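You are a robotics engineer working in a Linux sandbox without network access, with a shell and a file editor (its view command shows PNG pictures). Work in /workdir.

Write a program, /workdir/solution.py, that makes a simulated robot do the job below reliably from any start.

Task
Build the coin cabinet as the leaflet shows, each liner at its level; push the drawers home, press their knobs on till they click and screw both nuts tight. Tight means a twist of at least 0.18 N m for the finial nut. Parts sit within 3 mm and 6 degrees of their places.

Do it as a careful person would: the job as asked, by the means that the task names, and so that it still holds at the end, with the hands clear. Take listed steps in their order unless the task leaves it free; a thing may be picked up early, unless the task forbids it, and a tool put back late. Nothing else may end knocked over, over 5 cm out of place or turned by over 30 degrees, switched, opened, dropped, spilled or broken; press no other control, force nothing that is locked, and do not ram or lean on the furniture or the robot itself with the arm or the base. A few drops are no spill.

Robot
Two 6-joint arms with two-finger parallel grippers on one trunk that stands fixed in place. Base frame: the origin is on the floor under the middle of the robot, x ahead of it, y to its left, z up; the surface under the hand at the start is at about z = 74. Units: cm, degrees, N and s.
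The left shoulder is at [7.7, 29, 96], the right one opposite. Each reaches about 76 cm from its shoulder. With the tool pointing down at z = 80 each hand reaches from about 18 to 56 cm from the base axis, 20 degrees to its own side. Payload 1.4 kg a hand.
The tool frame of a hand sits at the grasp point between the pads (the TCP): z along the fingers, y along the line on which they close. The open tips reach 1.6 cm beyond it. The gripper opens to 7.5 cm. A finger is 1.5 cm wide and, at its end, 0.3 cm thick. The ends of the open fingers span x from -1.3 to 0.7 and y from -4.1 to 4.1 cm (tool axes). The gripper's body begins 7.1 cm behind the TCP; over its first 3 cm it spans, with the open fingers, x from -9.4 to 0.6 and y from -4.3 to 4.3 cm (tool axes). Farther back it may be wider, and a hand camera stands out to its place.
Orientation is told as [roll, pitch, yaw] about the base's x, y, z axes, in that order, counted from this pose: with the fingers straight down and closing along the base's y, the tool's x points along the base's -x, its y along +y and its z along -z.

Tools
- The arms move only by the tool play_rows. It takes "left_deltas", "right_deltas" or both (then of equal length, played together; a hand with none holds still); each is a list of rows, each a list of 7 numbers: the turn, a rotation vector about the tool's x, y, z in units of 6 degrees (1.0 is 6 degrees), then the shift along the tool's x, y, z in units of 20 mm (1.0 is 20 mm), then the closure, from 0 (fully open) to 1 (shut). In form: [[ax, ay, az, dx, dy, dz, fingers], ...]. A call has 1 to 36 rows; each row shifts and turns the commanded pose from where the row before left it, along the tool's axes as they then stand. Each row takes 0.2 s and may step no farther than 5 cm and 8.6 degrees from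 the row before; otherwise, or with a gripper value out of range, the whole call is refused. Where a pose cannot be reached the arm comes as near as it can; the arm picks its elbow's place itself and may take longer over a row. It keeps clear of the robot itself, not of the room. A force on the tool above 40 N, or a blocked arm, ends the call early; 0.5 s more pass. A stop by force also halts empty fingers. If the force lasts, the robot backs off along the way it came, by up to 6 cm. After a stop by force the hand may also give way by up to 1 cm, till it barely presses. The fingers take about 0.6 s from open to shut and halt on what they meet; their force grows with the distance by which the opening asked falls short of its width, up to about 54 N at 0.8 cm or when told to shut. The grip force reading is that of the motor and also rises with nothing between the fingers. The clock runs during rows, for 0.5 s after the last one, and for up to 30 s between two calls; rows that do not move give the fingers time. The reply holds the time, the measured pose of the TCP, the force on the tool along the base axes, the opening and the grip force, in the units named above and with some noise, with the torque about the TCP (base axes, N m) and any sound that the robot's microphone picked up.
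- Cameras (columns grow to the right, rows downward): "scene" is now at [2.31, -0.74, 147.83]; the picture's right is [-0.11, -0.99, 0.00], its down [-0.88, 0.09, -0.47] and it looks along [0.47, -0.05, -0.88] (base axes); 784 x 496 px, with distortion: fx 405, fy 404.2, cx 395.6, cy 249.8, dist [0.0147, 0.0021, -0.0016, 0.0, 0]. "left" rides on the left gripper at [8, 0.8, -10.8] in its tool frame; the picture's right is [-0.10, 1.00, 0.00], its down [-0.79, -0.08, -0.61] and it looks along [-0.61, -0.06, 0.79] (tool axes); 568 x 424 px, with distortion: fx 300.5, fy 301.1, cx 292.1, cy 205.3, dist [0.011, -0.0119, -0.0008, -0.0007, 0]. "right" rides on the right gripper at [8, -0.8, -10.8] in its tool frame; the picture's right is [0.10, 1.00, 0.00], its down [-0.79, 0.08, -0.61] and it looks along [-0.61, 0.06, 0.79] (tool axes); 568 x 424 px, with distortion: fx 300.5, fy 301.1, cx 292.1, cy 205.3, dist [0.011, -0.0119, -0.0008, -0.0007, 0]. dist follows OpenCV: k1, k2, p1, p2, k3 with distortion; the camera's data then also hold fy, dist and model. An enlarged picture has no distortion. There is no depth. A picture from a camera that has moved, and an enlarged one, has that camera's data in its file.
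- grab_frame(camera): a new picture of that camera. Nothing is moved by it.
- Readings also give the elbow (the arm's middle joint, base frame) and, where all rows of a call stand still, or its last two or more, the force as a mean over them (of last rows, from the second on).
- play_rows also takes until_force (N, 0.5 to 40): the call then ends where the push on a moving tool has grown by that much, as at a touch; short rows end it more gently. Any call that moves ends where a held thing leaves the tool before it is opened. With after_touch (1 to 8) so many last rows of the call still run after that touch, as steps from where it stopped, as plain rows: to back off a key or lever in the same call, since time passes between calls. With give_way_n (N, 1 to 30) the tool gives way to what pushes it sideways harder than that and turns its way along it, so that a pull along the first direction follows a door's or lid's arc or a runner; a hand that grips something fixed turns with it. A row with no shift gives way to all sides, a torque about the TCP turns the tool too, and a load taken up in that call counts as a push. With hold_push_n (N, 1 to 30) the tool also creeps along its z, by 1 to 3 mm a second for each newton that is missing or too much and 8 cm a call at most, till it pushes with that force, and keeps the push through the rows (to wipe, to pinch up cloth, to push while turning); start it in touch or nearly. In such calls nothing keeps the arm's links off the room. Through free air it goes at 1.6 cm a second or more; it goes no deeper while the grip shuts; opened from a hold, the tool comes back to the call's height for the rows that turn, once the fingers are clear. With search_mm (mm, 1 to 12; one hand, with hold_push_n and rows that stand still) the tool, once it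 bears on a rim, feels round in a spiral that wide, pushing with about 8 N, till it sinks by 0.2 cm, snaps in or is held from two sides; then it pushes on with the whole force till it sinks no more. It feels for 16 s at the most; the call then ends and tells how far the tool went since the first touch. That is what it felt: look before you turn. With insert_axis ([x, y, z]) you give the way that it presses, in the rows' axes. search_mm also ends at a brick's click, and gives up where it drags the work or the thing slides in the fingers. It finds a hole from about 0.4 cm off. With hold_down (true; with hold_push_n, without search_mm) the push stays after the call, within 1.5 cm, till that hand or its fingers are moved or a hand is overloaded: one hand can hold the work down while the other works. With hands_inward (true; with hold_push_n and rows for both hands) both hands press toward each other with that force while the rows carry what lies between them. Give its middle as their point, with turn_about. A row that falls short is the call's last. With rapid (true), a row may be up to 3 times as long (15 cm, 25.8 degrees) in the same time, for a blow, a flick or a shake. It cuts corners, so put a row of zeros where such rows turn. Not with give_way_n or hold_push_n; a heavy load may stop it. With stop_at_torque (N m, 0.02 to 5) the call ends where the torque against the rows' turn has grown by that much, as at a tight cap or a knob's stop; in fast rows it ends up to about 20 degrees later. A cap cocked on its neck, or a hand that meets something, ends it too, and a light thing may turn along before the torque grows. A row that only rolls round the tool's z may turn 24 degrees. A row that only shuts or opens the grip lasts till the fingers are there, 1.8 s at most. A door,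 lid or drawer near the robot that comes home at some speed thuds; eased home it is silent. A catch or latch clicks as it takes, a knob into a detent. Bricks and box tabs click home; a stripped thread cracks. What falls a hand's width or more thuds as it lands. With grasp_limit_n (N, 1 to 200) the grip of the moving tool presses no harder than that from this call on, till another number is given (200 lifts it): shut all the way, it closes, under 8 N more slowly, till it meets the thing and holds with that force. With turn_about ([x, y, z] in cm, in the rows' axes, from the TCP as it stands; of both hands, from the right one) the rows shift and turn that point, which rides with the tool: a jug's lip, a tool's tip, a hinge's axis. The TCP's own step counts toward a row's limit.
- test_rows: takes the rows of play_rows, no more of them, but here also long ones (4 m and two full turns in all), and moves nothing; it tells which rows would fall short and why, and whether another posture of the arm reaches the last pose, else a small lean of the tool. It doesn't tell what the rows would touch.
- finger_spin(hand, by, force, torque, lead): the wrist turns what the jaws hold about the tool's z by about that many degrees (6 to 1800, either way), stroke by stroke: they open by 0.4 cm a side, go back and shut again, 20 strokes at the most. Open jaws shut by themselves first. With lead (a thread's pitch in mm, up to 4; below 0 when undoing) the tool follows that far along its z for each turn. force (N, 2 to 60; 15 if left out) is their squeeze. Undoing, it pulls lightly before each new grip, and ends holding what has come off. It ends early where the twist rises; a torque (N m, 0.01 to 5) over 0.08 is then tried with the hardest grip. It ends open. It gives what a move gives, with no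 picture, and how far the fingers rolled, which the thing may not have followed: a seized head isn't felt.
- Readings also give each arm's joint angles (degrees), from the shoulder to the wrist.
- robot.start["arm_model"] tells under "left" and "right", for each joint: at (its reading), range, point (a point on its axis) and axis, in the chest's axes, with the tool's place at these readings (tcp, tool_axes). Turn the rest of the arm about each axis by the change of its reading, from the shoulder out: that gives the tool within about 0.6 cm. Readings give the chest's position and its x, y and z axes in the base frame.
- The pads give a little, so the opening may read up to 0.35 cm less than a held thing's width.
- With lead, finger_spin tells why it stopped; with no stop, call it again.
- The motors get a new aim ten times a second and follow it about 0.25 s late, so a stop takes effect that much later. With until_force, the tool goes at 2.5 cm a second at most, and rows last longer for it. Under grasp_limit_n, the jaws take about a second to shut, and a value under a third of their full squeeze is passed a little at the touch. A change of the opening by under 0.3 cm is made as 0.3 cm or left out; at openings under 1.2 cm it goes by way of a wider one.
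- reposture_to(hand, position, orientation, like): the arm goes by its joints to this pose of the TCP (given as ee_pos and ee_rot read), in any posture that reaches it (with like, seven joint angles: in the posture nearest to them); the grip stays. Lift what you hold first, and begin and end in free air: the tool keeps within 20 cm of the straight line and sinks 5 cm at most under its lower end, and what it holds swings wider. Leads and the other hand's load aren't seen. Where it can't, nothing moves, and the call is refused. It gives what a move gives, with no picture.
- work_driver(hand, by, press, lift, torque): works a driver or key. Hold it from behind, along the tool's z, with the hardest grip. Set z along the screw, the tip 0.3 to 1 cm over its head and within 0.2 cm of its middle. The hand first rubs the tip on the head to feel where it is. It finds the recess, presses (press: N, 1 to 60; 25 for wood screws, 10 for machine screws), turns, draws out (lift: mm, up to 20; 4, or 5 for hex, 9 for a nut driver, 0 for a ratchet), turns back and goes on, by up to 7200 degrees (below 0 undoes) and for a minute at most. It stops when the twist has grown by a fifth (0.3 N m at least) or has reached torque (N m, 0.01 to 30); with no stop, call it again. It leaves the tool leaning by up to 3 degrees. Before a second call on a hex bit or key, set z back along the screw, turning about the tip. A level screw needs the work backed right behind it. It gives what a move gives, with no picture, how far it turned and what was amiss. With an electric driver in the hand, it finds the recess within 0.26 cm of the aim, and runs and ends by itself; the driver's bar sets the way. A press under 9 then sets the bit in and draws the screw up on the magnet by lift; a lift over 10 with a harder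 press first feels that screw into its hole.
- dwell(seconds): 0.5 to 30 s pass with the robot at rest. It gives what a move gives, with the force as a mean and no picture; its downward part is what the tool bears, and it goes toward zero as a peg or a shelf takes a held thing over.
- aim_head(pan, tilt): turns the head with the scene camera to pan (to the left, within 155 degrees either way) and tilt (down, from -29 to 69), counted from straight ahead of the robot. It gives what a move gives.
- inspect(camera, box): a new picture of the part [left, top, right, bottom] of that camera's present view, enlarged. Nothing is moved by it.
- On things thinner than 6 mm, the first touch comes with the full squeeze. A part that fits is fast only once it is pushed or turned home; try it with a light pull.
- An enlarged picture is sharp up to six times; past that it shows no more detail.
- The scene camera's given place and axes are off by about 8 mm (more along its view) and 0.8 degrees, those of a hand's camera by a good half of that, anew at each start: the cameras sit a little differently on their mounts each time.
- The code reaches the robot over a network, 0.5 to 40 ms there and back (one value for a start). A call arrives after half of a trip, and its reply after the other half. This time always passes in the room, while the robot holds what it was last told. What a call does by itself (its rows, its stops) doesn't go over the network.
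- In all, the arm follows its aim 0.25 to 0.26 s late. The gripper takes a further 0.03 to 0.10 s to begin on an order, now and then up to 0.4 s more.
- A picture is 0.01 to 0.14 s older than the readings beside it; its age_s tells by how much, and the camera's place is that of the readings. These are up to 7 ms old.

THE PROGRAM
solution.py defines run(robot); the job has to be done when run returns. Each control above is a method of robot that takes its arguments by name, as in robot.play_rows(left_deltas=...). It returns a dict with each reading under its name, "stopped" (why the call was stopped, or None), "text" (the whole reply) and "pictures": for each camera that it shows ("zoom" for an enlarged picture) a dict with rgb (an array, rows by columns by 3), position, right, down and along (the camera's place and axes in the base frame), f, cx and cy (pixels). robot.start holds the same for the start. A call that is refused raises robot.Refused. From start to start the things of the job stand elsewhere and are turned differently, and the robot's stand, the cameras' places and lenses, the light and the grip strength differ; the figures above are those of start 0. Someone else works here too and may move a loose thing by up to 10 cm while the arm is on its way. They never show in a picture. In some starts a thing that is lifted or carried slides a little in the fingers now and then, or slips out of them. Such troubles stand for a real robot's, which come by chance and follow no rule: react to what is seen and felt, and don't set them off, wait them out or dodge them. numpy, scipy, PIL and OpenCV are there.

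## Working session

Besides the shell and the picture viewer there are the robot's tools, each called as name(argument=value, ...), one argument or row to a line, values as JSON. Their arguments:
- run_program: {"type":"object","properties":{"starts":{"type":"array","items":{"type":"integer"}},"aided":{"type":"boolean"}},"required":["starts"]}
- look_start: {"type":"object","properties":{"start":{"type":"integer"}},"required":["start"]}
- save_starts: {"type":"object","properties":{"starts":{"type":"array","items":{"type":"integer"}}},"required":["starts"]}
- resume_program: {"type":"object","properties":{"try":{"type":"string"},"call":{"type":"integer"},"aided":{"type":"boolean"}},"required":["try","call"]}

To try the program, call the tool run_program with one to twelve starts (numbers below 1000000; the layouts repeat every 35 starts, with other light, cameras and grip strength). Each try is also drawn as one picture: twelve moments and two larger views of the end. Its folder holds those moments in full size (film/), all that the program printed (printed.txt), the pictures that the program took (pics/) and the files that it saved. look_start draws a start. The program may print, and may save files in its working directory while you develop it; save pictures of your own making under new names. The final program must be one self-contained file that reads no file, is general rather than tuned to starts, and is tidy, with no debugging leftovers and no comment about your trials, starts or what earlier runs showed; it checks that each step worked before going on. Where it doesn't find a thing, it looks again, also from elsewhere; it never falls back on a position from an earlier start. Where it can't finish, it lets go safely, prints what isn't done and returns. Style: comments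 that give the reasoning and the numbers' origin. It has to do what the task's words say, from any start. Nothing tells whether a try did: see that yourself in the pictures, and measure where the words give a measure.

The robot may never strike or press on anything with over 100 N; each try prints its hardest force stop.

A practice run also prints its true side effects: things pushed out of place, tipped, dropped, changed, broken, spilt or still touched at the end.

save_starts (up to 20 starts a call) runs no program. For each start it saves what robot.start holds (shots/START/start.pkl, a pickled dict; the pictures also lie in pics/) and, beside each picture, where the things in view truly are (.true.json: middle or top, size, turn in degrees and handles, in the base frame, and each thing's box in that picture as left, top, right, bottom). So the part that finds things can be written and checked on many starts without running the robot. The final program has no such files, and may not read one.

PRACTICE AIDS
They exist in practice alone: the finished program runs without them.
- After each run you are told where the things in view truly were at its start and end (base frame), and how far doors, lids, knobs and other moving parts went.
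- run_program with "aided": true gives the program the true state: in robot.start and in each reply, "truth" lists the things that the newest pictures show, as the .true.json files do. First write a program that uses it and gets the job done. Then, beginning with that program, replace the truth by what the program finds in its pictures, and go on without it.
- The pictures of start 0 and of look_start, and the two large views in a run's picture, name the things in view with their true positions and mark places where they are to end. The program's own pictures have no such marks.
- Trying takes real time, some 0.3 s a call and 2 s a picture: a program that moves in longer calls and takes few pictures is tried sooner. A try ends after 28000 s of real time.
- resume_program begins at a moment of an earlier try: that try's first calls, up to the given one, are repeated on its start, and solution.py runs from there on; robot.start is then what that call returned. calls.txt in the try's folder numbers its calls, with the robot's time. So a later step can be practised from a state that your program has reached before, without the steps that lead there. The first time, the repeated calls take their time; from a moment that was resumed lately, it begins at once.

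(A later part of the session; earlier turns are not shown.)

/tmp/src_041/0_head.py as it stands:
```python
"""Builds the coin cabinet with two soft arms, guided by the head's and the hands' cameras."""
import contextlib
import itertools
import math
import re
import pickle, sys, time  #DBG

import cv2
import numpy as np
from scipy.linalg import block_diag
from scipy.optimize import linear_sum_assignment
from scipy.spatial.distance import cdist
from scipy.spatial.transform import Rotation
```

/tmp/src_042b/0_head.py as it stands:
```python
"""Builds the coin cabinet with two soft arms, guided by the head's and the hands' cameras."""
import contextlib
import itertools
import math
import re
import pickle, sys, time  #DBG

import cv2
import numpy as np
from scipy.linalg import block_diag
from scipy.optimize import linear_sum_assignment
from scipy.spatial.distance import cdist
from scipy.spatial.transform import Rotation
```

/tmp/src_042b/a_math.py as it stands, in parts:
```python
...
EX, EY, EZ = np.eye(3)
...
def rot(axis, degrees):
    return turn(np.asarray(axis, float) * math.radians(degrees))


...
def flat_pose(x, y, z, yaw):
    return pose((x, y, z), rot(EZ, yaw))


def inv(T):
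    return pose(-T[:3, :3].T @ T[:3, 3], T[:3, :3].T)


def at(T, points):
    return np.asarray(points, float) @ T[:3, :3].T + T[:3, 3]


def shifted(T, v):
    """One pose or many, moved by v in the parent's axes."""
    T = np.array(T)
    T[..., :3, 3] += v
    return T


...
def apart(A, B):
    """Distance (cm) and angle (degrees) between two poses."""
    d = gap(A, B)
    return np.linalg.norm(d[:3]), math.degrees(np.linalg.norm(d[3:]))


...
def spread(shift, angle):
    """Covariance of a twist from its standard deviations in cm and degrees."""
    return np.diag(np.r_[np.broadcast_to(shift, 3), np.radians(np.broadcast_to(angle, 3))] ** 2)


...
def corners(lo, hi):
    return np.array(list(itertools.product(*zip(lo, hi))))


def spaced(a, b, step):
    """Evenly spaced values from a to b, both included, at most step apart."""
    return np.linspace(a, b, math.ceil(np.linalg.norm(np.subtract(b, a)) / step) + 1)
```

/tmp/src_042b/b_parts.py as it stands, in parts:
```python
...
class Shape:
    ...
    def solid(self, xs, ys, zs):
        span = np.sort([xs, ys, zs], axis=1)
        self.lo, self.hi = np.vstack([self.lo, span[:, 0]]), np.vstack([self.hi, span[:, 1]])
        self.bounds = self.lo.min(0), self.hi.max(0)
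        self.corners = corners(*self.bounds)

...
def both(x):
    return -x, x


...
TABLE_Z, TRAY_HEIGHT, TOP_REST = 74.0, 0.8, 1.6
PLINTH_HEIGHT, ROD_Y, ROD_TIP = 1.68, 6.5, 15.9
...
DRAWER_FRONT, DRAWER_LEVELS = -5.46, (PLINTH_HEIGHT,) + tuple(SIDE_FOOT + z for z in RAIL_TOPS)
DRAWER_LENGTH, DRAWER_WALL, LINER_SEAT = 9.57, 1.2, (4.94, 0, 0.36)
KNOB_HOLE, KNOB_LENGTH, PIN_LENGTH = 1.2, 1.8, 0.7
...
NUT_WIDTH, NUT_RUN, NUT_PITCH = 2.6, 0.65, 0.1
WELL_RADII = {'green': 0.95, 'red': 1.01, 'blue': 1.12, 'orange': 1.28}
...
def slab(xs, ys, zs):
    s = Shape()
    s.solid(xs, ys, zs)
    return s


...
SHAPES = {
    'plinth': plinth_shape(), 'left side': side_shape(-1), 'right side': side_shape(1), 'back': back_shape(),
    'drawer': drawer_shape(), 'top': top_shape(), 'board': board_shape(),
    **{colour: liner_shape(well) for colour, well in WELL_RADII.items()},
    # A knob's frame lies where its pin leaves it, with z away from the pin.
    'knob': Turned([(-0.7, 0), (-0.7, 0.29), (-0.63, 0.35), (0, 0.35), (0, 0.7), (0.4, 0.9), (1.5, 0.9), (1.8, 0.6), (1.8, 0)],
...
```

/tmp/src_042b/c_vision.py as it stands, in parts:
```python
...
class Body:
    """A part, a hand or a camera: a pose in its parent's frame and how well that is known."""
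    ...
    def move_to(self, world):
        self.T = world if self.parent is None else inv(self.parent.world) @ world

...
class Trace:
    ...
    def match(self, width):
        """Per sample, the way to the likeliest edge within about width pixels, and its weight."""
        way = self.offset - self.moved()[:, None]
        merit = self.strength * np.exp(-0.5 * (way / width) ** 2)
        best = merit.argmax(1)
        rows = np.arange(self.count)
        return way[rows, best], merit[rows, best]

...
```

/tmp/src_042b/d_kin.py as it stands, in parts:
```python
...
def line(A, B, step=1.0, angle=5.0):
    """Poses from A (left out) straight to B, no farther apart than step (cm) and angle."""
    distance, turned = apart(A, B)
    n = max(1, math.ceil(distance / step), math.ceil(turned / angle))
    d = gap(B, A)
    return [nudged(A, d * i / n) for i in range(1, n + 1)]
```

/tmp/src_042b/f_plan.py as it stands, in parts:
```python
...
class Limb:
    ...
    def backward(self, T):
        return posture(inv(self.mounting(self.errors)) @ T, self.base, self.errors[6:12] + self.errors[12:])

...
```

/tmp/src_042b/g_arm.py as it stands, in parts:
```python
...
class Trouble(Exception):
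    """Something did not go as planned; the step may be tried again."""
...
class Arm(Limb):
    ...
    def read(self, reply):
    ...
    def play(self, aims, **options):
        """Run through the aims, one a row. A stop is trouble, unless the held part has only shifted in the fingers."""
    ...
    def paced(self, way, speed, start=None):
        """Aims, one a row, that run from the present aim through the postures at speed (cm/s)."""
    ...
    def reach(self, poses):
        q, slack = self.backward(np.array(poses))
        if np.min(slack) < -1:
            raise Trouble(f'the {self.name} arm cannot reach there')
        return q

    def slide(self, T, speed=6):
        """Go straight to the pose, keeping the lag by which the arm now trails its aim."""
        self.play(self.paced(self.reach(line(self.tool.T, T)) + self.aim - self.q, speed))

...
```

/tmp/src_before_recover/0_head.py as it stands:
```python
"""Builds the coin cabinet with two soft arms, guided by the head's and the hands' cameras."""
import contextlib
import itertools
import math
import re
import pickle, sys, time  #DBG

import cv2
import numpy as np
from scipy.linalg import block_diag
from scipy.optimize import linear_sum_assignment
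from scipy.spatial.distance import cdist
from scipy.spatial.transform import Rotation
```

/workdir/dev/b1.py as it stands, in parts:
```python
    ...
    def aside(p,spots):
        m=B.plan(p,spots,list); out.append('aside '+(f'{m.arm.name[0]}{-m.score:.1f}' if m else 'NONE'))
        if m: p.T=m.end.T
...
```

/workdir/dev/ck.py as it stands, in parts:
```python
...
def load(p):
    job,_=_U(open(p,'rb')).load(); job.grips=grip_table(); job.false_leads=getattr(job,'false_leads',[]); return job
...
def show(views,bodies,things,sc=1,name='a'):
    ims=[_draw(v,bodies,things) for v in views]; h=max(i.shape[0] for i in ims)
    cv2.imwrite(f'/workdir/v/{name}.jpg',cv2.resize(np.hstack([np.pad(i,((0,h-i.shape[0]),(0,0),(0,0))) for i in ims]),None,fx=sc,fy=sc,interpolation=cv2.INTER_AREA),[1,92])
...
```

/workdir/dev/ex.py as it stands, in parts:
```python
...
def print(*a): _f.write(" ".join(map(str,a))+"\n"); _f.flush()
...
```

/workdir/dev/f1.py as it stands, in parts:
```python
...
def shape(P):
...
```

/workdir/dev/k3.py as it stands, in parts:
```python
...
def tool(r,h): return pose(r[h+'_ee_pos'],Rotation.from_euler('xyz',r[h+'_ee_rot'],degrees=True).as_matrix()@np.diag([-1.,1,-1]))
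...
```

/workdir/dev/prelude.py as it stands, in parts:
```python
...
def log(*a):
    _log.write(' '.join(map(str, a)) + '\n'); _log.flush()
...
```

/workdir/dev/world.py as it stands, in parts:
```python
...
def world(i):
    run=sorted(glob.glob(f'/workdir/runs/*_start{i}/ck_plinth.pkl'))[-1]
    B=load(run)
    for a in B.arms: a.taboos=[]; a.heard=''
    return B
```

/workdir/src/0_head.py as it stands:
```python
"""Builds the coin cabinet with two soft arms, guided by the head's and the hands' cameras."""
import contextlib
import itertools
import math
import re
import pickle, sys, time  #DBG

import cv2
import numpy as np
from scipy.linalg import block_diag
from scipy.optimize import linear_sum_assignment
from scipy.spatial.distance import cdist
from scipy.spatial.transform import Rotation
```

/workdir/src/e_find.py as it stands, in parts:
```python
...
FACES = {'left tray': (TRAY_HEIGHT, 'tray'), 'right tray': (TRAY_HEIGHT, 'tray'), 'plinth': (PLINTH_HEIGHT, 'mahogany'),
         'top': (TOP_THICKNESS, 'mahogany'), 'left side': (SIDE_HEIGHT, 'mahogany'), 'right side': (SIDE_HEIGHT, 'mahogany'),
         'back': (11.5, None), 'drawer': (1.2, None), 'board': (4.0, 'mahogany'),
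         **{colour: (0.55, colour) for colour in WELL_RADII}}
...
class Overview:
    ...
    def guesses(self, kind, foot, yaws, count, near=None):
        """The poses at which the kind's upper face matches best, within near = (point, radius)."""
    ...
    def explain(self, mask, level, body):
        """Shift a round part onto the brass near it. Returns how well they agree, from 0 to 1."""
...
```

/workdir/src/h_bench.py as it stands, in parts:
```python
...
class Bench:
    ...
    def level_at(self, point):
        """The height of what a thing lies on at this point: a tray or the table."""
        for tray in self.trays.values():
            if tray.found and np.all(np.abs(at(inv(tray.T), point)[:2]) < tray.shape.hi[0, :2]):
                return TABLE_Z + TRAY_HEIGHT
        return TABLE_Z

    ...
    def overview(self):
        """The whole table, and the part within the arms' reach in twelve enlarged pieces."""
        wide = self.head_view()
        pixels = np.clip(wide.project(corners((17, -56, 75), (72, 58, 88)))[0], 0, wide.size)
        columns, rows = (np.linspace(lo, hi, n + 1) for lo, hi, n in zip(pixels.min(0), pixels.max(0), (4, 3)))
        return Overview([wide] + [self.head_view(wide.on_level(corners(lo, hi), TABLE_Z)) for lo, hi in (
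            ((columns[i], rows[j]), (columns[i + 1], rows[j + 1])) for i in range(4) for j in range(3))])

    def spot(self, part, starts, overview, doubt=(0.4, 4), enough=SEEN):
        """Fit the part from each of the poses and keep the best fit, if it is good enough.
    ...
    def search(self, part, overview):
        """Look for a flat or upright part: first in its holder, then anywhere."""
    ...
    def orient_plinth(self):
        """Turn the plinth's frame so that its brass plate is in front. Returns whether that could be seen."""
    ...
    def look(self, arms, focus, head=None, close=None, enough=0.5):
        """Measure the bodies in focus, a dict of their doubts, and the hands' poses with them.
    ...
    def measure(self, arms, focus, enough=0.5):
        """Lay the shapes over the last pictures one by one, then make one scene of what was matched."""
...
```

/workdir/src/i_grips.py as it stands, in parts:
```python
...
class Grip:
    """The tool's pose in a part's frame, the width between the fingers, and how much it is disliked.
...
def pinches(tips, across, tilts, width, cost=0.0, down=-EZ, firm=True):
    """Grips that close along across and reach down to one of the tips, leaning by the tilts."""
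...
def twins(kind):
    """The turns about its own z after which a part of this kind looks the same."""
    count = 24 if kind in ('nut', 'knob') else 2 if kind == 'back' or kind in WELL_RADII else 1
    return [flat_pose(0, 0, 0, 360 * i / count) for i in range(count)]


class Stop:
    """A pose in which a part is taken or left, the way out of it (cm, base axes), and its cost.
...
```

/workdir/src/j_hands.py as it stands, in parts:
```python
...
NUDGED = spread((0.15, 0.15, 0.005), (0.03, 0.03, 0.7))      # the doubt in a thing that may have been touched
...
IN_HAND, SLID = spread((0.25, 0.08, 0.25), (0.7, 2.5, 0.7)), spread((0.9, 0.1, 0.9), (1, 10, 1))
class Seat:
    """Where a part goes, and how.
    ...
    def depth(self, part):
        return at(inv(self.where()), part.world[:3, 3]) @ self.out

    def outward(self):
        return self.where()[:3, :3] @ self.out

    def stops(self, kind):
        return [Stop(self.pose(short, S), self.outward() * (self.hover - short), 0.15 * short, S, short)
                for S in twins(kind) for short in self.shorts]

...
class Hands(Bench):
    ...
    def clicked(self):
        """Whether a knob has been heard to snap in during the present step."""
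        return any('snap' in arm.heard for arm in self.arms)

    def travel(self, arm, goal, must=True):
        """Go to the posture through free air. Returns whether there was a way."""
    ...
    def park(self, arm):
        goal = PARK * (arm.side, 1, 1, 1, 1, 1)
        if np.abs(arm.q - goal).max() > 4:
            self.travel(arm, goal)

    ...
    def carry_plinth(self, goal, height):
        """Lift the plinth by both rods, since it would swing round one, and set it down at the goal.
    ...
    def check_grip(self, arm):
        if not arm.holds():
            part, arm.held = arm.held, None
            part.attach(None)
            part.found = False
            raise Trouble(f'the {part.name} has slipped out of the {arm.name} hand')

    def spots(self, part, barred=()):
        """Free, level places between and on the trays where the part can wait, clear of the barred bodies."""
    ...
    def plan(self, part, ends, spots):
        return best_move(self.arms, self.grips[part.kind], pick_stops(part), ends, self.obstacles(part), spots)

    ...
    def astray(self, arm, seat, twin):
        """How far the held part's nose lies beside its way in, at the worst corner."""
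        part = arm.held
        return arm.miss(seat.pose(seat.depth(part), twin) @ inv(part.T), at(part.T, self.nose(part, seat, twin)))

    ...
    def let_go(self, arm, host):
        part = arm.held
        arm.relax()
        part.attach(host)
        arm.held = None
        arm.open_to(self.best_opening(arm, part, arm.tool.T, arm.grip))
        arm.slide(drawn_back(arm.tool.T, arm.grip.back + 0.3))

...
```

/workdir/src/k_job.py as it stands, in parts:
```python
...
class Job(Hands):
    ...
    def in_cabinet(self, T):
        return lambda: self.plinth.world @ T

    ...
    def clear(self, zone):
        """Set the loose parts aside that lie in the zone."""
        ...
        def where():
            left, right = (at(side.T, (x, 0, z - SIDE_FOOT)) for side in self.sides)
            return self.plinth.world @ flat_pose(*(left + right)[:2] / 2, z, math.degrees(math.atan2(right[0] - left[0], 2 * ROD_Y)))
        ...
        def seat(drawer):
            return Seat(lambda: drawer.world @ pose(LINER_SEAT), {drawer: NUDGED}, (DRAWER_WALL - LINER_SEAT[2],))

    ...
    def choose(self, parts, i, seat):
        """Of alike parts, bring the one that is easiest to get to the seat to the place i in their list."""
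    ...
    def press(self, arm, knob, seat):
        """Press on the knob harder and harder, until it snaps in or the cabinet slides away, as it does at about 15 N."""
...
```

View /workdir/v/a.jpg

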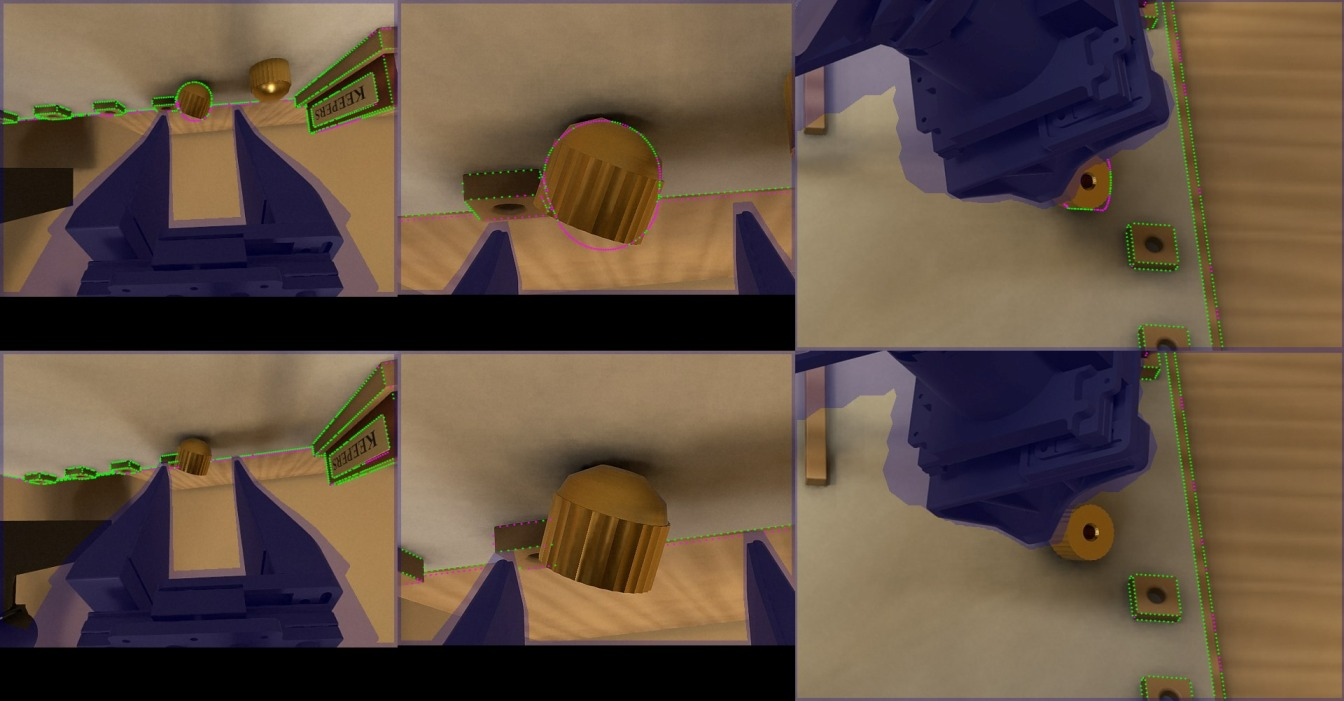

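```bash
cd /workdir; cp -r src /tmp/src_043; dev/pa <<'E'
@@ h_
<<<<
def lying(kind, x, y, z, yaw):
…    return spread((shift, shift, 0.04), (0.3, 0.3, angle))
====
def tilted(kind, x, y, z, yaw, tilt):
    """The pose of a round part that rests on the level z with its middle over (x, y), its lower end swung up toward yaw."""
    heights, radii = SHAPES[kind].profile.T
    middle, R = (heights[0] + heights[-1]) / 2, rot(EY, -tilt)
    return flat_pose(x, y, z + (radii * R[2, 0] - (heights - middle) * R[2, 2]).max(), yaw) @ pose(-middle * R[:, 2], R)


def resting(shift, angle, slant=0.04):
    """The doubt in the pose of a thing that rests on something; slant is that in its height, and its tilt goes with it."""
    return spread((shift, shift, slant), (7.5 * slant, 7.5 * slant, angle))
>>>>
<<<<
KNOWN, ON_TABLE =
====
# The tilts at which the round parts come to rest: the bands of their profiles over which their weight lies.
RESTS = {'nut': (0, 90, 122, 146, 164), 'knob': (90, 135, 180)}
KNOWN, ON_TABLE =
>>>>
<<<<
                part.cov = spread((doubt[0], doubt[0], 0.35), (2, 2, doubt[1]))
====
                part.cov = np.maximum(part.cov, resting(0, 0, 0.3))
>>>>
<<<<
        for count in (4, 12):
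…        return False

    def attitudes
====
        # A liner that has been dropped may lie aslant on other things, by so many cm higher.
        for count, heights in ((4, [0]), (12, [0]), (3 * (part.kind in WELL_RADII), [0.7, 1.5, 2.5, 4])):
            starts = []
            for T, height in itertools.product(overview.guesses(part.kind, TABLE_Z + 0.4 + heights[0], yaws, count, near), heights):
                # The guess lies right in the picture; slide it along its ray onto what it stands on.
                face = at(T, FACES[part.kind][0] * EZ)
                rise = self.level_at(at(T, part.shape.corners.mean(0))) + height - T[2, 3]
                starts.append(shifted(T, (face - overview.eye) * rise / (face - overview.eye)[2]))
            if part.kind in ('left side', 'right side', 'board'):
                starts += [T @ flat_pose(0, 0, 0, 180) for T in starts]
            if self.spot(part, starts, overview, (0.5, 4, 0.8) if heights[0] else (0.4, 4)):
                return True
        return False

    def attitudes
>>>>
<<<<
        standing = pose((x, y, level)) if kind == 'nut' else pose((x, y, level + KNOB_LENGTH), rot(EX, 180))
        return [standing] + [lying(kind, x, y, level, yaw) for yaw in range(0, 360, 15)]
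====
        return [tilted(kind, x, y, level, yaw, tilt) for tilt in RESTS[kind]
                for yaw in range(0, 360, {0: 360, 90: 15, 180: 360}.get(tilt, 30))]
>>>>
<<<<
                odd = probe.T[2, 2] < (0.5 if probe.name == 'nut' else -0.5)
                probe.merit = overview.explain(mask, level, probe) - 0.06 * odd
====
                odd = probe.T[2, 2] < (0.5 if probe.name == 'nut' else -0.3)
                probe.merit = overview.explain(mask, level, probe) - 0.06 * odd
>>>>
@@ i_
<<<<
        + pinches([(-0.3, 0, 0.75)], EY, (49, 53), NUT_WIDTH, 1, firm=False),
====
        + pinches([(-0.3, 0, 0.75)], EY, (49, 53), NUT_WIDTH, 1, firm=False)
        # One that has tumbled is taken from whichever side is up.
        + [grip for down in (rot(EY, tilt) @ -EZ for tilt in range(60, 181, 15))
           for grip in pinches([0.8 * EZ + 0.6 * down], EY, (0,), NUT_WIDTH, 1, down, False)],
>>>>
@@ j_
<<<<
    has been lowered by sink.
====
    has been lowered by sink.
>>>>
<<<<
    been lowered by sink.
    """

    def __init__(self, where, hosts=None, gates=(), out=EZ, shorts=(0,), air=1.0, sink=0.0):
        self.where, self.hosts, self.gates, self.out, self.shorts = where, hosts or {}, gates, out, shorts
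        self.hover, self.sink = max(gates, default=0.3) + air, sink

    def pose(self, depth, twin):
        return self.where() @ pose(depth * self.out) @ twin
====
    been lowered by sink. Until just before the first gate it keeps aside by a vector.
    """

    def __init__(self, where, hosts=None, gates=(), out=EZ, shorts=(0,), air=1.0, sink=0.0, aside=(0, 0, 0)):
        self.where, self.hosts, self.gates, self.out, self.shorts = where, hosts or {}, gates, out, shorts
        self.first = max(gates, default=0.3)
        self.hover, self.sink, self.aside = self.first + air, sink, np.array(aside)

    def pose(self, depth, twin):
        return self.where() @ pose(depth * self.out + np.interp(depth - self.first, (0.45, 1.1), (0, 1)) * self.aside) @ twin
>>>>
<<<<
            grips = [Grip(pose(R=rot(EZ, -arm.side * heading) @ rot(EY, 90 + dip)), 0.5, 0, 3.3)
                     for heading in range(10, 81, 10) for dip in (15, 30, 45)]
====
            # The hands come from their own sides, so that the arms keep apart when the rods stand in a row.
            grips = [Grip(pose(R=rot(EZ, -arm.side * heading) @ rot(EY, 90 + dip)), 0.5, max(0, 60 - heading) / 15, 3.3)
                     for heading in range(20, 81, 10) for dip in (15, 30, 45)]
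>>>>
<<<<
        period = 180 if len(twins(part.kind)) == 2 else 360
====
>>>>
<<<<
            for yaw in range(0, 360 if part.kind != 'nut' else 181, 30):
                T = lying('knob', *point[:2], level, yaw) if part.kind == 'knob' else \
====
            for yaw, tilt in itertools.product(range(0, 360, 30), {'knob': [90], 'nut': [0, 90]}.get(part.kind, [0])):
                T = tilted(part.kind, *point[:2], level, yaw, tilt) if tilt else \
>>>>
<<<<
                    stops.append(Stop(T, 1.5 * EZ, 0.01 * abs(y), np.eye(4)))
====
                    stops.append(Stop(T, 1.5 * EZ, 0.01 * abs(y) + tilt / 200 * (part.kind == 'nut'), np.eye(4)))
>>>>
<<<<
        focus = {part: spread((0.3, 0.3, 0.05), (0.5, 0.5, 2.5))}
====
        aslant = part.kind in WELL_RADII and part.world[2, 2] < math.cos(math.radians(2))
        focus = {part: resting(0.3, 2.5, 0.4 if aslant else 0.06)}
>>>>
<<<<
    def see_held(self, arms, seat, points):
…

    def line_up
====
    def see_held(self, arms, seat, points, shaken=False):
        """Measure the held part against its hosts, with a close look at these points of it. Returns whether it was seen.

        Hosts that have been shaken may lie well off their places.
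        """
        self.check_grip(arms[0])
        part, wide = arms[0].held, {host: 12 * doubt for host, doubt in seat.hosts.items()}
        around = at(part.world, corners(points.min(0) - 2, points.max(0) + 2))
        if self.look(arms, {**(wide if shaken else seat.hosts), part: IN_HAND}, around, around if isinstance(part.shape, Turned) else None):
            return True
        # The part may have swivelled about the middle of the pads.
        before, pivot = part.T, np.array([-0.4, 0, 0.8])
        for angle in (0, 20, -20, 40, -40):
            part.T = pose(pivot, rot(EY, angle)) @ pose(-pivot) @ before
            if self.measure(arms, {**wide, part: SLID}, 0.62 if angle else 0.5):
                return True
        part.T = before
        return False

    def line_up
>>>>
<<<<
            if owed > patience * scale:
                return False
====
            if owed > patience * scale:
                return False
            # A part that has caught with one corner swivels in the fingers and pushes the hand aside.
            if seat.gates and seat.depth(arm.held) < seat.first and self.astray(arm, seat, twin) > 0.7 * scale:
                raise Trouble(f'the {arm.held.name} has caught')
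>>>>
<<<<
        self.travel(arm, arm.reach(seat.pose(seat.hover + 0.3, twin) @ inv(part.T)))
====
        self.travel(arm, arm.reach(seat.pose(seat.hover + 0.4, twin) @ inv(part.T)))
>>>>
<<<<
            arm.slide(shifted(arm.tool.T, seat.outward() * (seat.hover + 0.3 - seat.depth(part))), 4)
====
            arm.slide(shifted(arm.tool.T, seat.outward() * (seat.hover + 0.5 - seat.depth(part))), 4)
            seen = self.see_held(arms, seat, part.shape.corners, shaken=True)
            log('  drawn out', seen, seat.depth(part))  #DBG
            # A pin that has stuck in its hole draws the drawer along; the fingertips will press it on.
            if seen and part.kind == 'knob' and seat.depth(part) < 0.8 * PIN_LENGTH:
                break
>>>>
<<<<
        doubt = spread(0.15 + 0.4
====
        doubt = spread(0.15 + 0.4
>>>>
@@ k_
<<<<
        for _ in range(5):
            for arm in self.arms:
                self.park(arm)
            seen = self.orient_plinth()
====
        seen = False
        for _ in range(5):
            for arm in self.arms:
                self.park(arm)
            seen |= self.orient_plinth()
>>>>
<<<<
    def turn_cabinet(self):
…            self.carry_plinth(site, ROD_TIP - 0.6)
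====
    def turn_cabinet(self, slack=1):
        """The hand rolls by 118 degrees at most. For its camera to pass over the cabinet when it brings a
        knob, the front has to be farther out and turned away from the right shoulder.

        Pressing on knobs may shift it; it is brought back once it is off by slack times 1.5 cm or 5 degrees.
        """
        site = self.site(45.0, -12.0)
        # The lowest drawer will need the room in front.
        zone = slab(both(7.6), both(9.5), (0, 15))
        zone.solid((-17, 0), both(6.3), (PLINTH_HEIGHT, 15))
        for _ in range(2):
            distance, angle = apart(self.plinth.T, site)
            log('cabinet', distance, angle)  #DBG
            if max(distance / 1.5, angle / 5) < slack or any(arm.held for arm in self.arms):
                return
            self.clear(Body('site', zone, site))
            for arm in self.arms:
                self.park(arm)
            self.carry_plinth(site, ROD_TIP - 0.6)
>>>>
<<<<
            return Seat(lambda: drawer.world @ pose(LINER_SEAT), {drawer: NUDGED}, (DRAWER_WALL - LINER_SEAT[2],))
====
            # The drawer's front stands 1.1 cm above its walls and is passed a little to the rear.
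            return Seat(lambda: drawer.world @ pose(LINER_SEAT), {drawer: NUDGED}, (DRAWER_WALL - LINER_SEAT[2],),
                        air=1.45, aside=0.35 * EX)
>>>>
<<<<
        def finish(arms, seat, stop):
…            return True

        drawer = self.drawers[i]
====
        def finish(arms, seat, stop):
            arm = arms[0]
            if not self.clicked():
                # The drawer and the grip give, so a pin beside the hole feels much like one in it.
                self.see_held(arms, seat, knob.shape.corners)
                log('  pin: depth %.2f astray %.2f' % (seat.depth(knob), self.astray(arm, seat, stop.twin)), 'drawer out %.2f' % (DRAWER_FRONT - drawer.T[0, 3]))  #DBG
                if seat.depth(knob) > 0.7 * PIN_LENGTH:
                    return False
                if (ajar := DRAWER_FRONT - drawer.T[0, 3]) > 0.3:
                    arm.slide(shifted(arm.tool.T, -ajar * seat.outward()), 3)
                    drawer.T = shifted(drawer.T, ajar * EX)
                self.press(arm, knob, seat)
            if self.clicked():
                knob.move_to(seat.pose(0, stop.twin))
            return self.clicked()

        drawer = self.drawers[i]
>>>>
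<<<<
        knob = self.choose(self.knobs, i, seat)
====
        if not self.clicked() and self.knobs[i].parent is None:
            self.turn_cabinet(2)
        knob = self.choose(self.knobs, i, seat)
>>>>
<<<<
    def fit_top(self):
====
    def fit_top(self):
        if self.top.found and self.top.parent is None and self.top.way_out is None:
            self.turn_cabinet(2)
>>>>
<<<<
        log('SCREW', arm.name, span)  #DBG
====
        log('SCREW', arm and arm.name, span)  #DBG
>>>>
<<<<
    def recover(self, failures):
====
    def abandon(self, arm):
        """What the hand could not set down in a free place is lowered until it bears on something."""
        if arm.held:
            drop = at(arm.held.world, arm.held.shape.corners)[:, 2].min() - TABLE_Z
            way, slack = arm.backward(np.array(line(arm.tool.T, shifted(arm.tool.T, -drop * EZ))))
            with contextlib.suppress(Trouble):
                arm.play(arm.paced(way[np.minimum.accumulate(slack) > 0], 2), until_force=10)
            self.let_go(arm, None)

    def recover(self, failures):
>>>>
<<<<
        """Try a step up to eight times. Returns whether it was done."""
====
        """Try a step up to ten times. Returns whether it was done."""
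>>>>
<<<<
        for failures in range(8):
====
        for failures in range(10):
>>>>
<<<<
        for action, things in ((self.unload, self.arms), (self.put_back, self.homes), (self.stand_by, self.arms)):
====
        for action, things in ((self.unload, self.arms), (self.abandon, self.arms), (self.put_back, self.homes), (self.stand_by, self.arms)):
>>>>
E
grep -n "first = max\|lying(" src/*.py; A=1 W=150 dev/l 043_start22 255 302 | grep "step\|wiggle" | cut -c1-110 | tail -22; cat runs/04[23]*/dbg.txt | grep -o "^   step .* astray [0-9.]*" | awk '{print $NF}' | sort -n | awk '{a[NR]=$1} END{print NR, a[int(NR*.5)], a[int(NR*.9)], a[int(NR*.99)], a[NR]}'
```

```text
FAILED 0 0 /workdir/src/j_hands.py     has been lowered by sink.
src/j_hands.py:21:        self.first = max(gates, default=0.3)
src/j_hands.py:417:        first = max(seat.gates, default=0)
270    step 0.20 -> 11.54 astray 0.19 [-0.19 0.02 -0. 0.32 0.33 -0.01] lag [ 0.2 -0.3 1.4 -1. 0.1 0.1] F [-1. 
271    step 0.20 -> 11.43 astray 0.18 [-0.16 0.04 -0. 0.32 0.33 0.08] lag [ 0.2 -0.4 1.9 -1.4 0. 0.2] F [-0.1 
272    step 0.20 -> 11.32 astray 0.15 [-0.05 -0.13 -0. -0.37 -0.16 -0.02] lag [ 0.2 0.3 0.6 -0.3 0.3 0.2] F [ 
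273    step 0.20 -> 11.25 astray 0.17 [-0.07 -0.15 -0. -0.37 -0.08 0.02] lag [ 0.2 0.4 0.9 -0.4 0.4 0.3] F [-4
274    step 0.20 -> 11.09 astray 0.28 [-0.02 -0.27 -0. -0.58 -0.08 -0.07] lag [ 0.2 0.4 0.9 -0.2 0.7 0.3] F [ 
275    step 0.20 -> 10.86 astray 0.58 [-0.01 -0.57 -0. -1.06 -0.1 0.03] lag [0.3 0.5 0.4 0.6 1. 0.7] F [-5. 2.
276    step 0.20 -> 10.77 astray 0.70 [ 0.02 -0.68 -0. -1.25 -0.18 0. ] lag [0.3 0.5 0.6 0.6 1.1 0.8] F [ 4.9 
277    step 0.20 -> 10.57 astray 0.87 [ 0.02 -0.85 -0. -1.56 -0.19 -0.09] lag [0.3 0.5 0.5 0.9 1.3 0.9] F [ 2.
278    step 0.96 -> 9.94 astray 1.56 [ 0.07 -1.52 -0. -2.76 -0.21 -0.45] lag [0.4 0.4 1.1 1.3 2.3 1.1] F [ 2.7
279    step 0.96 -> 9.24 astray 2.29 [ 0.07 -2.22 -0. -4.16 -0.37 -0.78] lag [0.5 0.7 0.7 2.5 3.4 1.4] F [ 1.9
280    step 0.96 -> 8.51 astray 2.66 [ 0.15 -2.58 -0. -4.76 -0.58 -1.06] lag [0.5 0.6 1. 2.7 3.8 1.4] F [ 0.8 
281    step 0.96 -> 7.74 astray 3.27 [ 0.12 -3.17 -0. -5.76 -0.71 -1.49] lag [0.7 0.6 1. 3.5 4.6 1.6] F [ 0.9 
282    step 0.96 -> 6.94 astray 3.49 [ 0.15 -3.37 -0. -6.27 -0.91 -1.67] lag [0.7 0.8 0.8 3.9 5. 1.6] F [ 0.5 
283    step 0.21 -> 6.75 astray 3.53 [ 0.16 -3.41 -0. -6.37 -0.91 -1.66] lag [0.7 0.8 0.8 4. 5.1 1.6] F [-0.9 
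284    step 0.21 -> 6.46 astray 3.54 [ 0.13 -3.42 -0. -6.37 -0.98 -1.7 ] lag [0.7 0.9 0.6 4.3 5. 1.6] F [ 0.1 
285    step 0.21 -> 6.28 astray 3.61 [ 0.18 -3.48 -0. -6.47 -1.11 -1.76] lag [0.7 0.9 0.6 4.4 5. 1.6] F [ 1.8 
286    step 0.21 -> 6.10 astray 3.62 [ 0.21 -3.49 -0. -6.47 -1.18 -1.79] lag [0.7 0.9 0.6 4.4 5. 1.5] F [ 0.6 
287    step 0.21 -> 5.95 astray 3.69 [ 0.24 -3.56 -0. -6.57 -1.25 -1.82] lag [0.8 0.8 0.8 4.4 5.1 1.5] F [-1.3
288    step 0.21 -> 5.75 astray 3.86 [ 0.23 -3.72 -0. -6.97 -1.38 -1.87] lag [0.8 1.1 0.3 5.1 5.3 1.7] F [ 0.9
289    step 0.21 -> 5.70 astray 3.87 [ 0.21 -3.73 -0. -6.98 -1.31 -1.94] lag [0.8 1. 0.7 4.6 5.4 1.6] F [-2.3 
290    step 0.21 -> 5.51 astray 3.97 [ 0.26 -3.82 -0. -7.18 -1.44 -2. ] lag [0.8 1. 0.6 4.9 5.5 1.6] F [-1.2 -
291    step 0.21 -> 5.48 astray 4.00 [ 0.28 -3.84 -0. -7.28 -1.5 -2.02] lag [0.8 1.1 0.8 4.7 5.6 1.6] F [-0.7 
6665 0.09 0.19 0.48 4.00
```

```bash
cd /workdir; python3 - <<'E'
import re,glob
first={'left side':14.5,'right side':14.5,'back':11.7,'liner':0.84,'drawer':9.57,'knob':0.7,'top':2.5,'nut':0.7,'board':0.87}
for f in sorted(glob.glob('runs/04[0-3]*/dbg.txt')):
    step=None; out={}
    for n,L in enumerate(open(f)):
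        if 'CHECKPOINT' in L: step=L.split('CHECKPOINT ')[1].split(' call')[0]
        m=re.match(r'   step \S+ -> (\S+) astray (\S+)',L)
        if m and step:
            k=step.rstrip(' 1234')
            if k in first and float(m[1])<first[k] and float(m[2])>0.6: out.setdefault(step,[]).append((float(m[1]),float(m[2])))
    for s,v in out.items(): print(f[5:16],s,len(v),max(v,key=lambda e:e[1]))
E
```

```text
040_start2/ liner 1 7 (0.58, 0.88)
043_start15 right side 5 (-0.46, 1.19)
043_start20 liner 2 7 (0.55, 0.84)
043_start20 liner 4 2 (0.05, 0.79)
043_start22 back 16 (5.48, 4.0)
```

```bash
cd /workdir; dev/pa <<'E'
@@ j_
<<<<
            # A part that has caught with one corner swivels in the fingers and pushes the hand aside.
            if seat.gates and seat.depth(arm.held) < seat.first and self.astray(arm, seat, twin) > 0.7 * scale:
====
            # A long part that has caught with one corner swivels in the fingers and pushes the hand aside.
            if 1 < seat.depth(arm.held) < seat.first and self.astray(arm, seat, twin) > 0.75:
>>>>
<<<<
        self.first = max(gates, default=0.3)
        self.hover, self.sink, self.aside = self.first + air, sink, np.array(aside)
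====
        self.first, self.sink, self.aside = max(gates, default=0), sink, np.array(aside)
        self.hover = max(self.first, 0.3) + air
>>>>
<<<<
        part, twin = arm.held, stop.twin
        first = max(seat.gates, default=0)
====
        part, twin, first = arm.held, stop.twin, seat.first
>>>>
<<<<
spaced(0, max(seat.gates), 1.2)
====
spaced(0, seat.first, 1.2)
>>>>
E
cat > /tmp/t.py <<'E'
exec(open('/workdir/dev/ck.py').read())
import time
J=load('runs/043_start16/ck_end.pkl'); n=J.nuts[1]; print(n.name,n.found,n.T[:3,3])
J2,arms,views,focus=look('runs/043_start16/s/156.pkl'); J2.views=views; p=list(focus)[0]
k=log; log=lambda *a:None
J2.measure(arms,{}); out=[]
t=time.time(); log=lambda *a: out.append(a) if 'spot' in a[0] else None
print(J2.spot(p,J2.attitudes('nut',*p.middle[:2]),None,(0.4,8),0.62),p.T[:3,2],p.share,time.time()-t, sorted([a[4] for a in out])[-8:])
show(views[:2],[p],J2.things(),0.7)
log=k
seat=Seat(J.in_cabinet(pose((0,6.5,15.2))),{},(0.7,),air=0.7)
for tilt in (90,122,146,164):
  for yaw in range(0,360,60):
    n.T=tilted('nut',40.5,-23.3,74.8,yaw,tilt); t=time.time(); m=J.plan(n,seat.stops('nut'),lambda:J.spots(n))
    print(tilt,yaw,m and (m.arm.name,round(m.score,1),m.grip.firm,m.end.T[:3,3].round(),m.end.T[2,2].round(1)),'%.1fs'%(time.time()-t))
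E
python3 /tmp/t.py
```

```text
nut 1 True [ 39.93 -23.81  76.12]
True [ 0.45  0.33 -0.83] 0.916083916083916 6.772392988204956 [0.66, 0.66, 0.66, 0.69, 0.7, 0.76, 0.91, 0.92]
90 0 ('right', np.float64(-6.1), True, array([33., 23., 75.]), np.float64(0.0)) 2.1s
90 60 ('right', np.float64(-6.6), True, array([57.,  3., 75.]), np.float64(0.0)) 2.4s
90 120 ('right', np.float64(-6.2), False, array([32.,  5., 75.]), np.float64(0.0)) 2.4s
90 180 ('right', np.float64(-6.5), False, array([32., 13., 75.]), np.float64(0.0)) 1.9s
90 240 ('right', np.float64(-6.8), False, array([ 37., -23.,  76.]), np.float64(0.0)) 2.2s
90 300 ('left', np.float64(-0.7), True, array([45., 20., 89.]), np.float64(1.0)) 0.2s
122 0 ('right', np.float64(-6.6), False, array([ 41., -23.,  76.]), np.float64(0.0)) 2.1s
122 60 ('right', np.float64(-6.6), False, array([ 45., -18.,  76.]), np.float64(0.0)) 2.3s
122 120 ('right', np.float64(-6.3), False, array([32.,  9., 75.]), np.float64(0.0)) 2.5s
122 180 ('right', np.float64(-6.1), False, array([32.,  5., 75.]), np.float64(0.0)) 2.4s
122 240 ('right', np.float64(-6.1), False, array([33.,  9., 75.]), np.float64(0.0)) 2.2s
122 300 ('right', np.float64(-6.1), False, array([33.,  9., 75.]), np.float64(0.0)) 2.1s
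146 0 ('right', np.float64(-6.8), False, array([ 41., -19.,  76.]), np.float64(0.0)) 2.0s
146 60 ('right', np.float64(-6.5), False, array([32.,  5., 75.]), np.float64(0.0)) 2.5s
146 120 ('right', np.float64(-6.2), False, array([32.,  5., 75.]), np.float64(0.0)) 2.5s
146 180 ('right', np.float64(-6.2), False, array([32.,  5., 75.]), np.float64(0.0)) 2.6s
146 240 ('right', np.float64(-6.2), False, array([32.,  5., 75.]), np.float64(0.0)) 2.8s
146 300 ('left', np.float64(-6.1), False, array([32., 13., 75.]), np.float64(0.0)) 3.1s
164 0 ('left', np.float64(-6.4), False, array([32., 13., 75.]), np.float64(0.0)) 2.5s
164 60 ('right', np.float64(-6.3), False, array([32.,  5., 75.]), np.float64(0.0)) 2.7s
164 120 ('right', np.float64(-6.2), False, array([32.,  5., 75.]), np.float64(0.0)) 2.6s
164 180 ('right', np.float64(-7.1), False, array([32.,  5., 75.]), np.float64(0.0)) 2.8s
164 240 ('right', np.float64(-6.4), False, array([32.,  5., 75.]), np.float64(0.0)) 2.8s
164 300 ('left', np.float64(-6.2), False, array([32., 13., 75.]), np.float64(0.0)) 2.7s
```

View /workdir/v/a.jpg

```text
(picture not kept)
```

```bash
cd /workdir; python3 - <<'E'
import re,glob
for f in sorted(glob.glob('runs/043*/dbg.txt')):
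    L=open(f).read().split('\n')
    for n,l in enumerate(L):
        if l.startswith('TROUBLE') and 'not where' in l and 'knob' in l.split('the')[1]:
            k=max(i for i in range(n) if L[i].startswith('TAKE'))
            name=' '.join(L[k].split()[1:3])
            lk=[L[i+1].split(']')[1].split('|')[0].strip() for i in range(k,n) if L[i].startswith(' look') and name in L[i+1]]
            no=[re.search(r'#\d+',L[i])[0] for i in range(k,n) if L[i].startswith(' look')]
            sp=[(float(x.split()[-3]),x.split('[')[1].split(']')[0].split(),x.split()[-4]) for x in L[k:n] if 'spot' in x]
            nx=next((L[i] for i in range(n,len(L)) if L[i].startswith('TAKE')),'')
            print(f[9:16],n,name,no[0],lk,'best',max(sp,default=None),'->',nx[:22])
E
```

```text
start17 1025 knob 1 #106 ['0.37/17 0.31/42 0.02/1', '0 0.2 42 False'] best (0.28, ['30.64', '-45.95', '74.9'], '-19') -> TAKE knob 1 right scor
start18 1215 knob 3 #122 ['0.19/8 0.18/27 0.17/12', '0 0.26 58 False'] best (0.44, ['27.65', '-29.49', '75.28'], '-90') -> TAKE knob 3 right scor
start19 1060 knob 1 #95 ['0.91/29 0.43/40 0.87/13', '7 0.42 87 False'] best (0.62, ['30.75', '23.49', '74.81'], '80') -> TAKE knob 2 left score
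start19 1150 knob 1 #102 ['0.29/10 0.15/17 0.00/0', '0 0.13 27 False'] best (0.2, ['31.15', '22.76', '74.93'], '-172') -> TAKE knob 3 right scor
start19 1168 knob 3 #104 ['0.48/15 0.32/30 0.00/0', '-4 0.52 66 False'] best (0.52, ['30.01', '-27.29', '75.44'], '-4') -> TAKE knob 3 right scor
start19 1595 knob 1 #140 ['0.34/12 0.23/25 0.38/12', '-4 0.26 62 False'] best (0.48, ['30.08', '13.88', '74.92'], '127') -> TAKE knob 1 right scor
start19 1938 knob 1 #151 ['0.26/12 0.21/33 0.00/0', '0 0.1 21 False'] best (0.22, ['29.82', '12.3', '74.89'], '77') -> TAKE knob 1 right scor
start19 2161 knob 1 #162 ['0.18/8 0.12/18 0.30/13', '0 0.18 48 False'] best (0.24, ['28.43', '1.51', '75.06'], '-29') -> TAKE knob 1 right scor
start19 2270 knob 1 #173 ['0.09/4 0.00/0 0.00/0', '0 0.03 5 False'] best (0.21, ['28.29', '3.94', '74.9'], '88') -> TAKE knob 1 left score
start19 2342 knob 1 #179 ['0.61/23 0.48/53 0.44/30', '0 0.38 103 False'] best (0.48, ['29.7', '20.11', '74.83'], '88') -> TAKE knob 1 right scor
start19 2422 knob 1 #186 ['0.24/8 0.18/20 0.46/18', '0 0.21 55 False'] best (0.39, ['31.44', '11.39', '74.91'], '178') -> 
start20 904 knob 1 #92 ['0.71/36 0.62/92 0.00/0', '0 0.57 101 False'] best (0.66, ['35.02', '3.12', '74.87'], '164') -> TAKE knob 1 right scor
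start21 1024 knob 1 #97 ['0.70/30 0.60/81 0.67/10', '0 0.49 77 False'] best (0.9, ['52.74', '-50.46', '75.66'], '-70') -> TAKE knob 1 right scor
```

```bash
cd /workdir; python3 - <<'E'
import cv2,numpy as np
T=[]
for r,n in ((17,106),(18,122),(19,95),(19,104),(20,92),(21,97)):
    im=cv2.imread(f'runs/043_start{r}/s/{n:03d}.jpg'); a=im[:424,568:1136]; b=cv2.resize(im[:496,1136:],(670,424))
    t=np.hstack([a,b]); cv2.putText(t,f'{r} #{n}',(10,30),0,1,(0,255,255),2); T.append(t)
cv2.imwrite('v/a.jpg',cv2.resize(np.vstack([np.hstack(T[i:i+2]) for i in (0,2,4)]),None,fx=.62,fy=.62,interpolation=cv2.INTER_AREA),[1,90])
E
```

```text
(no output)
```

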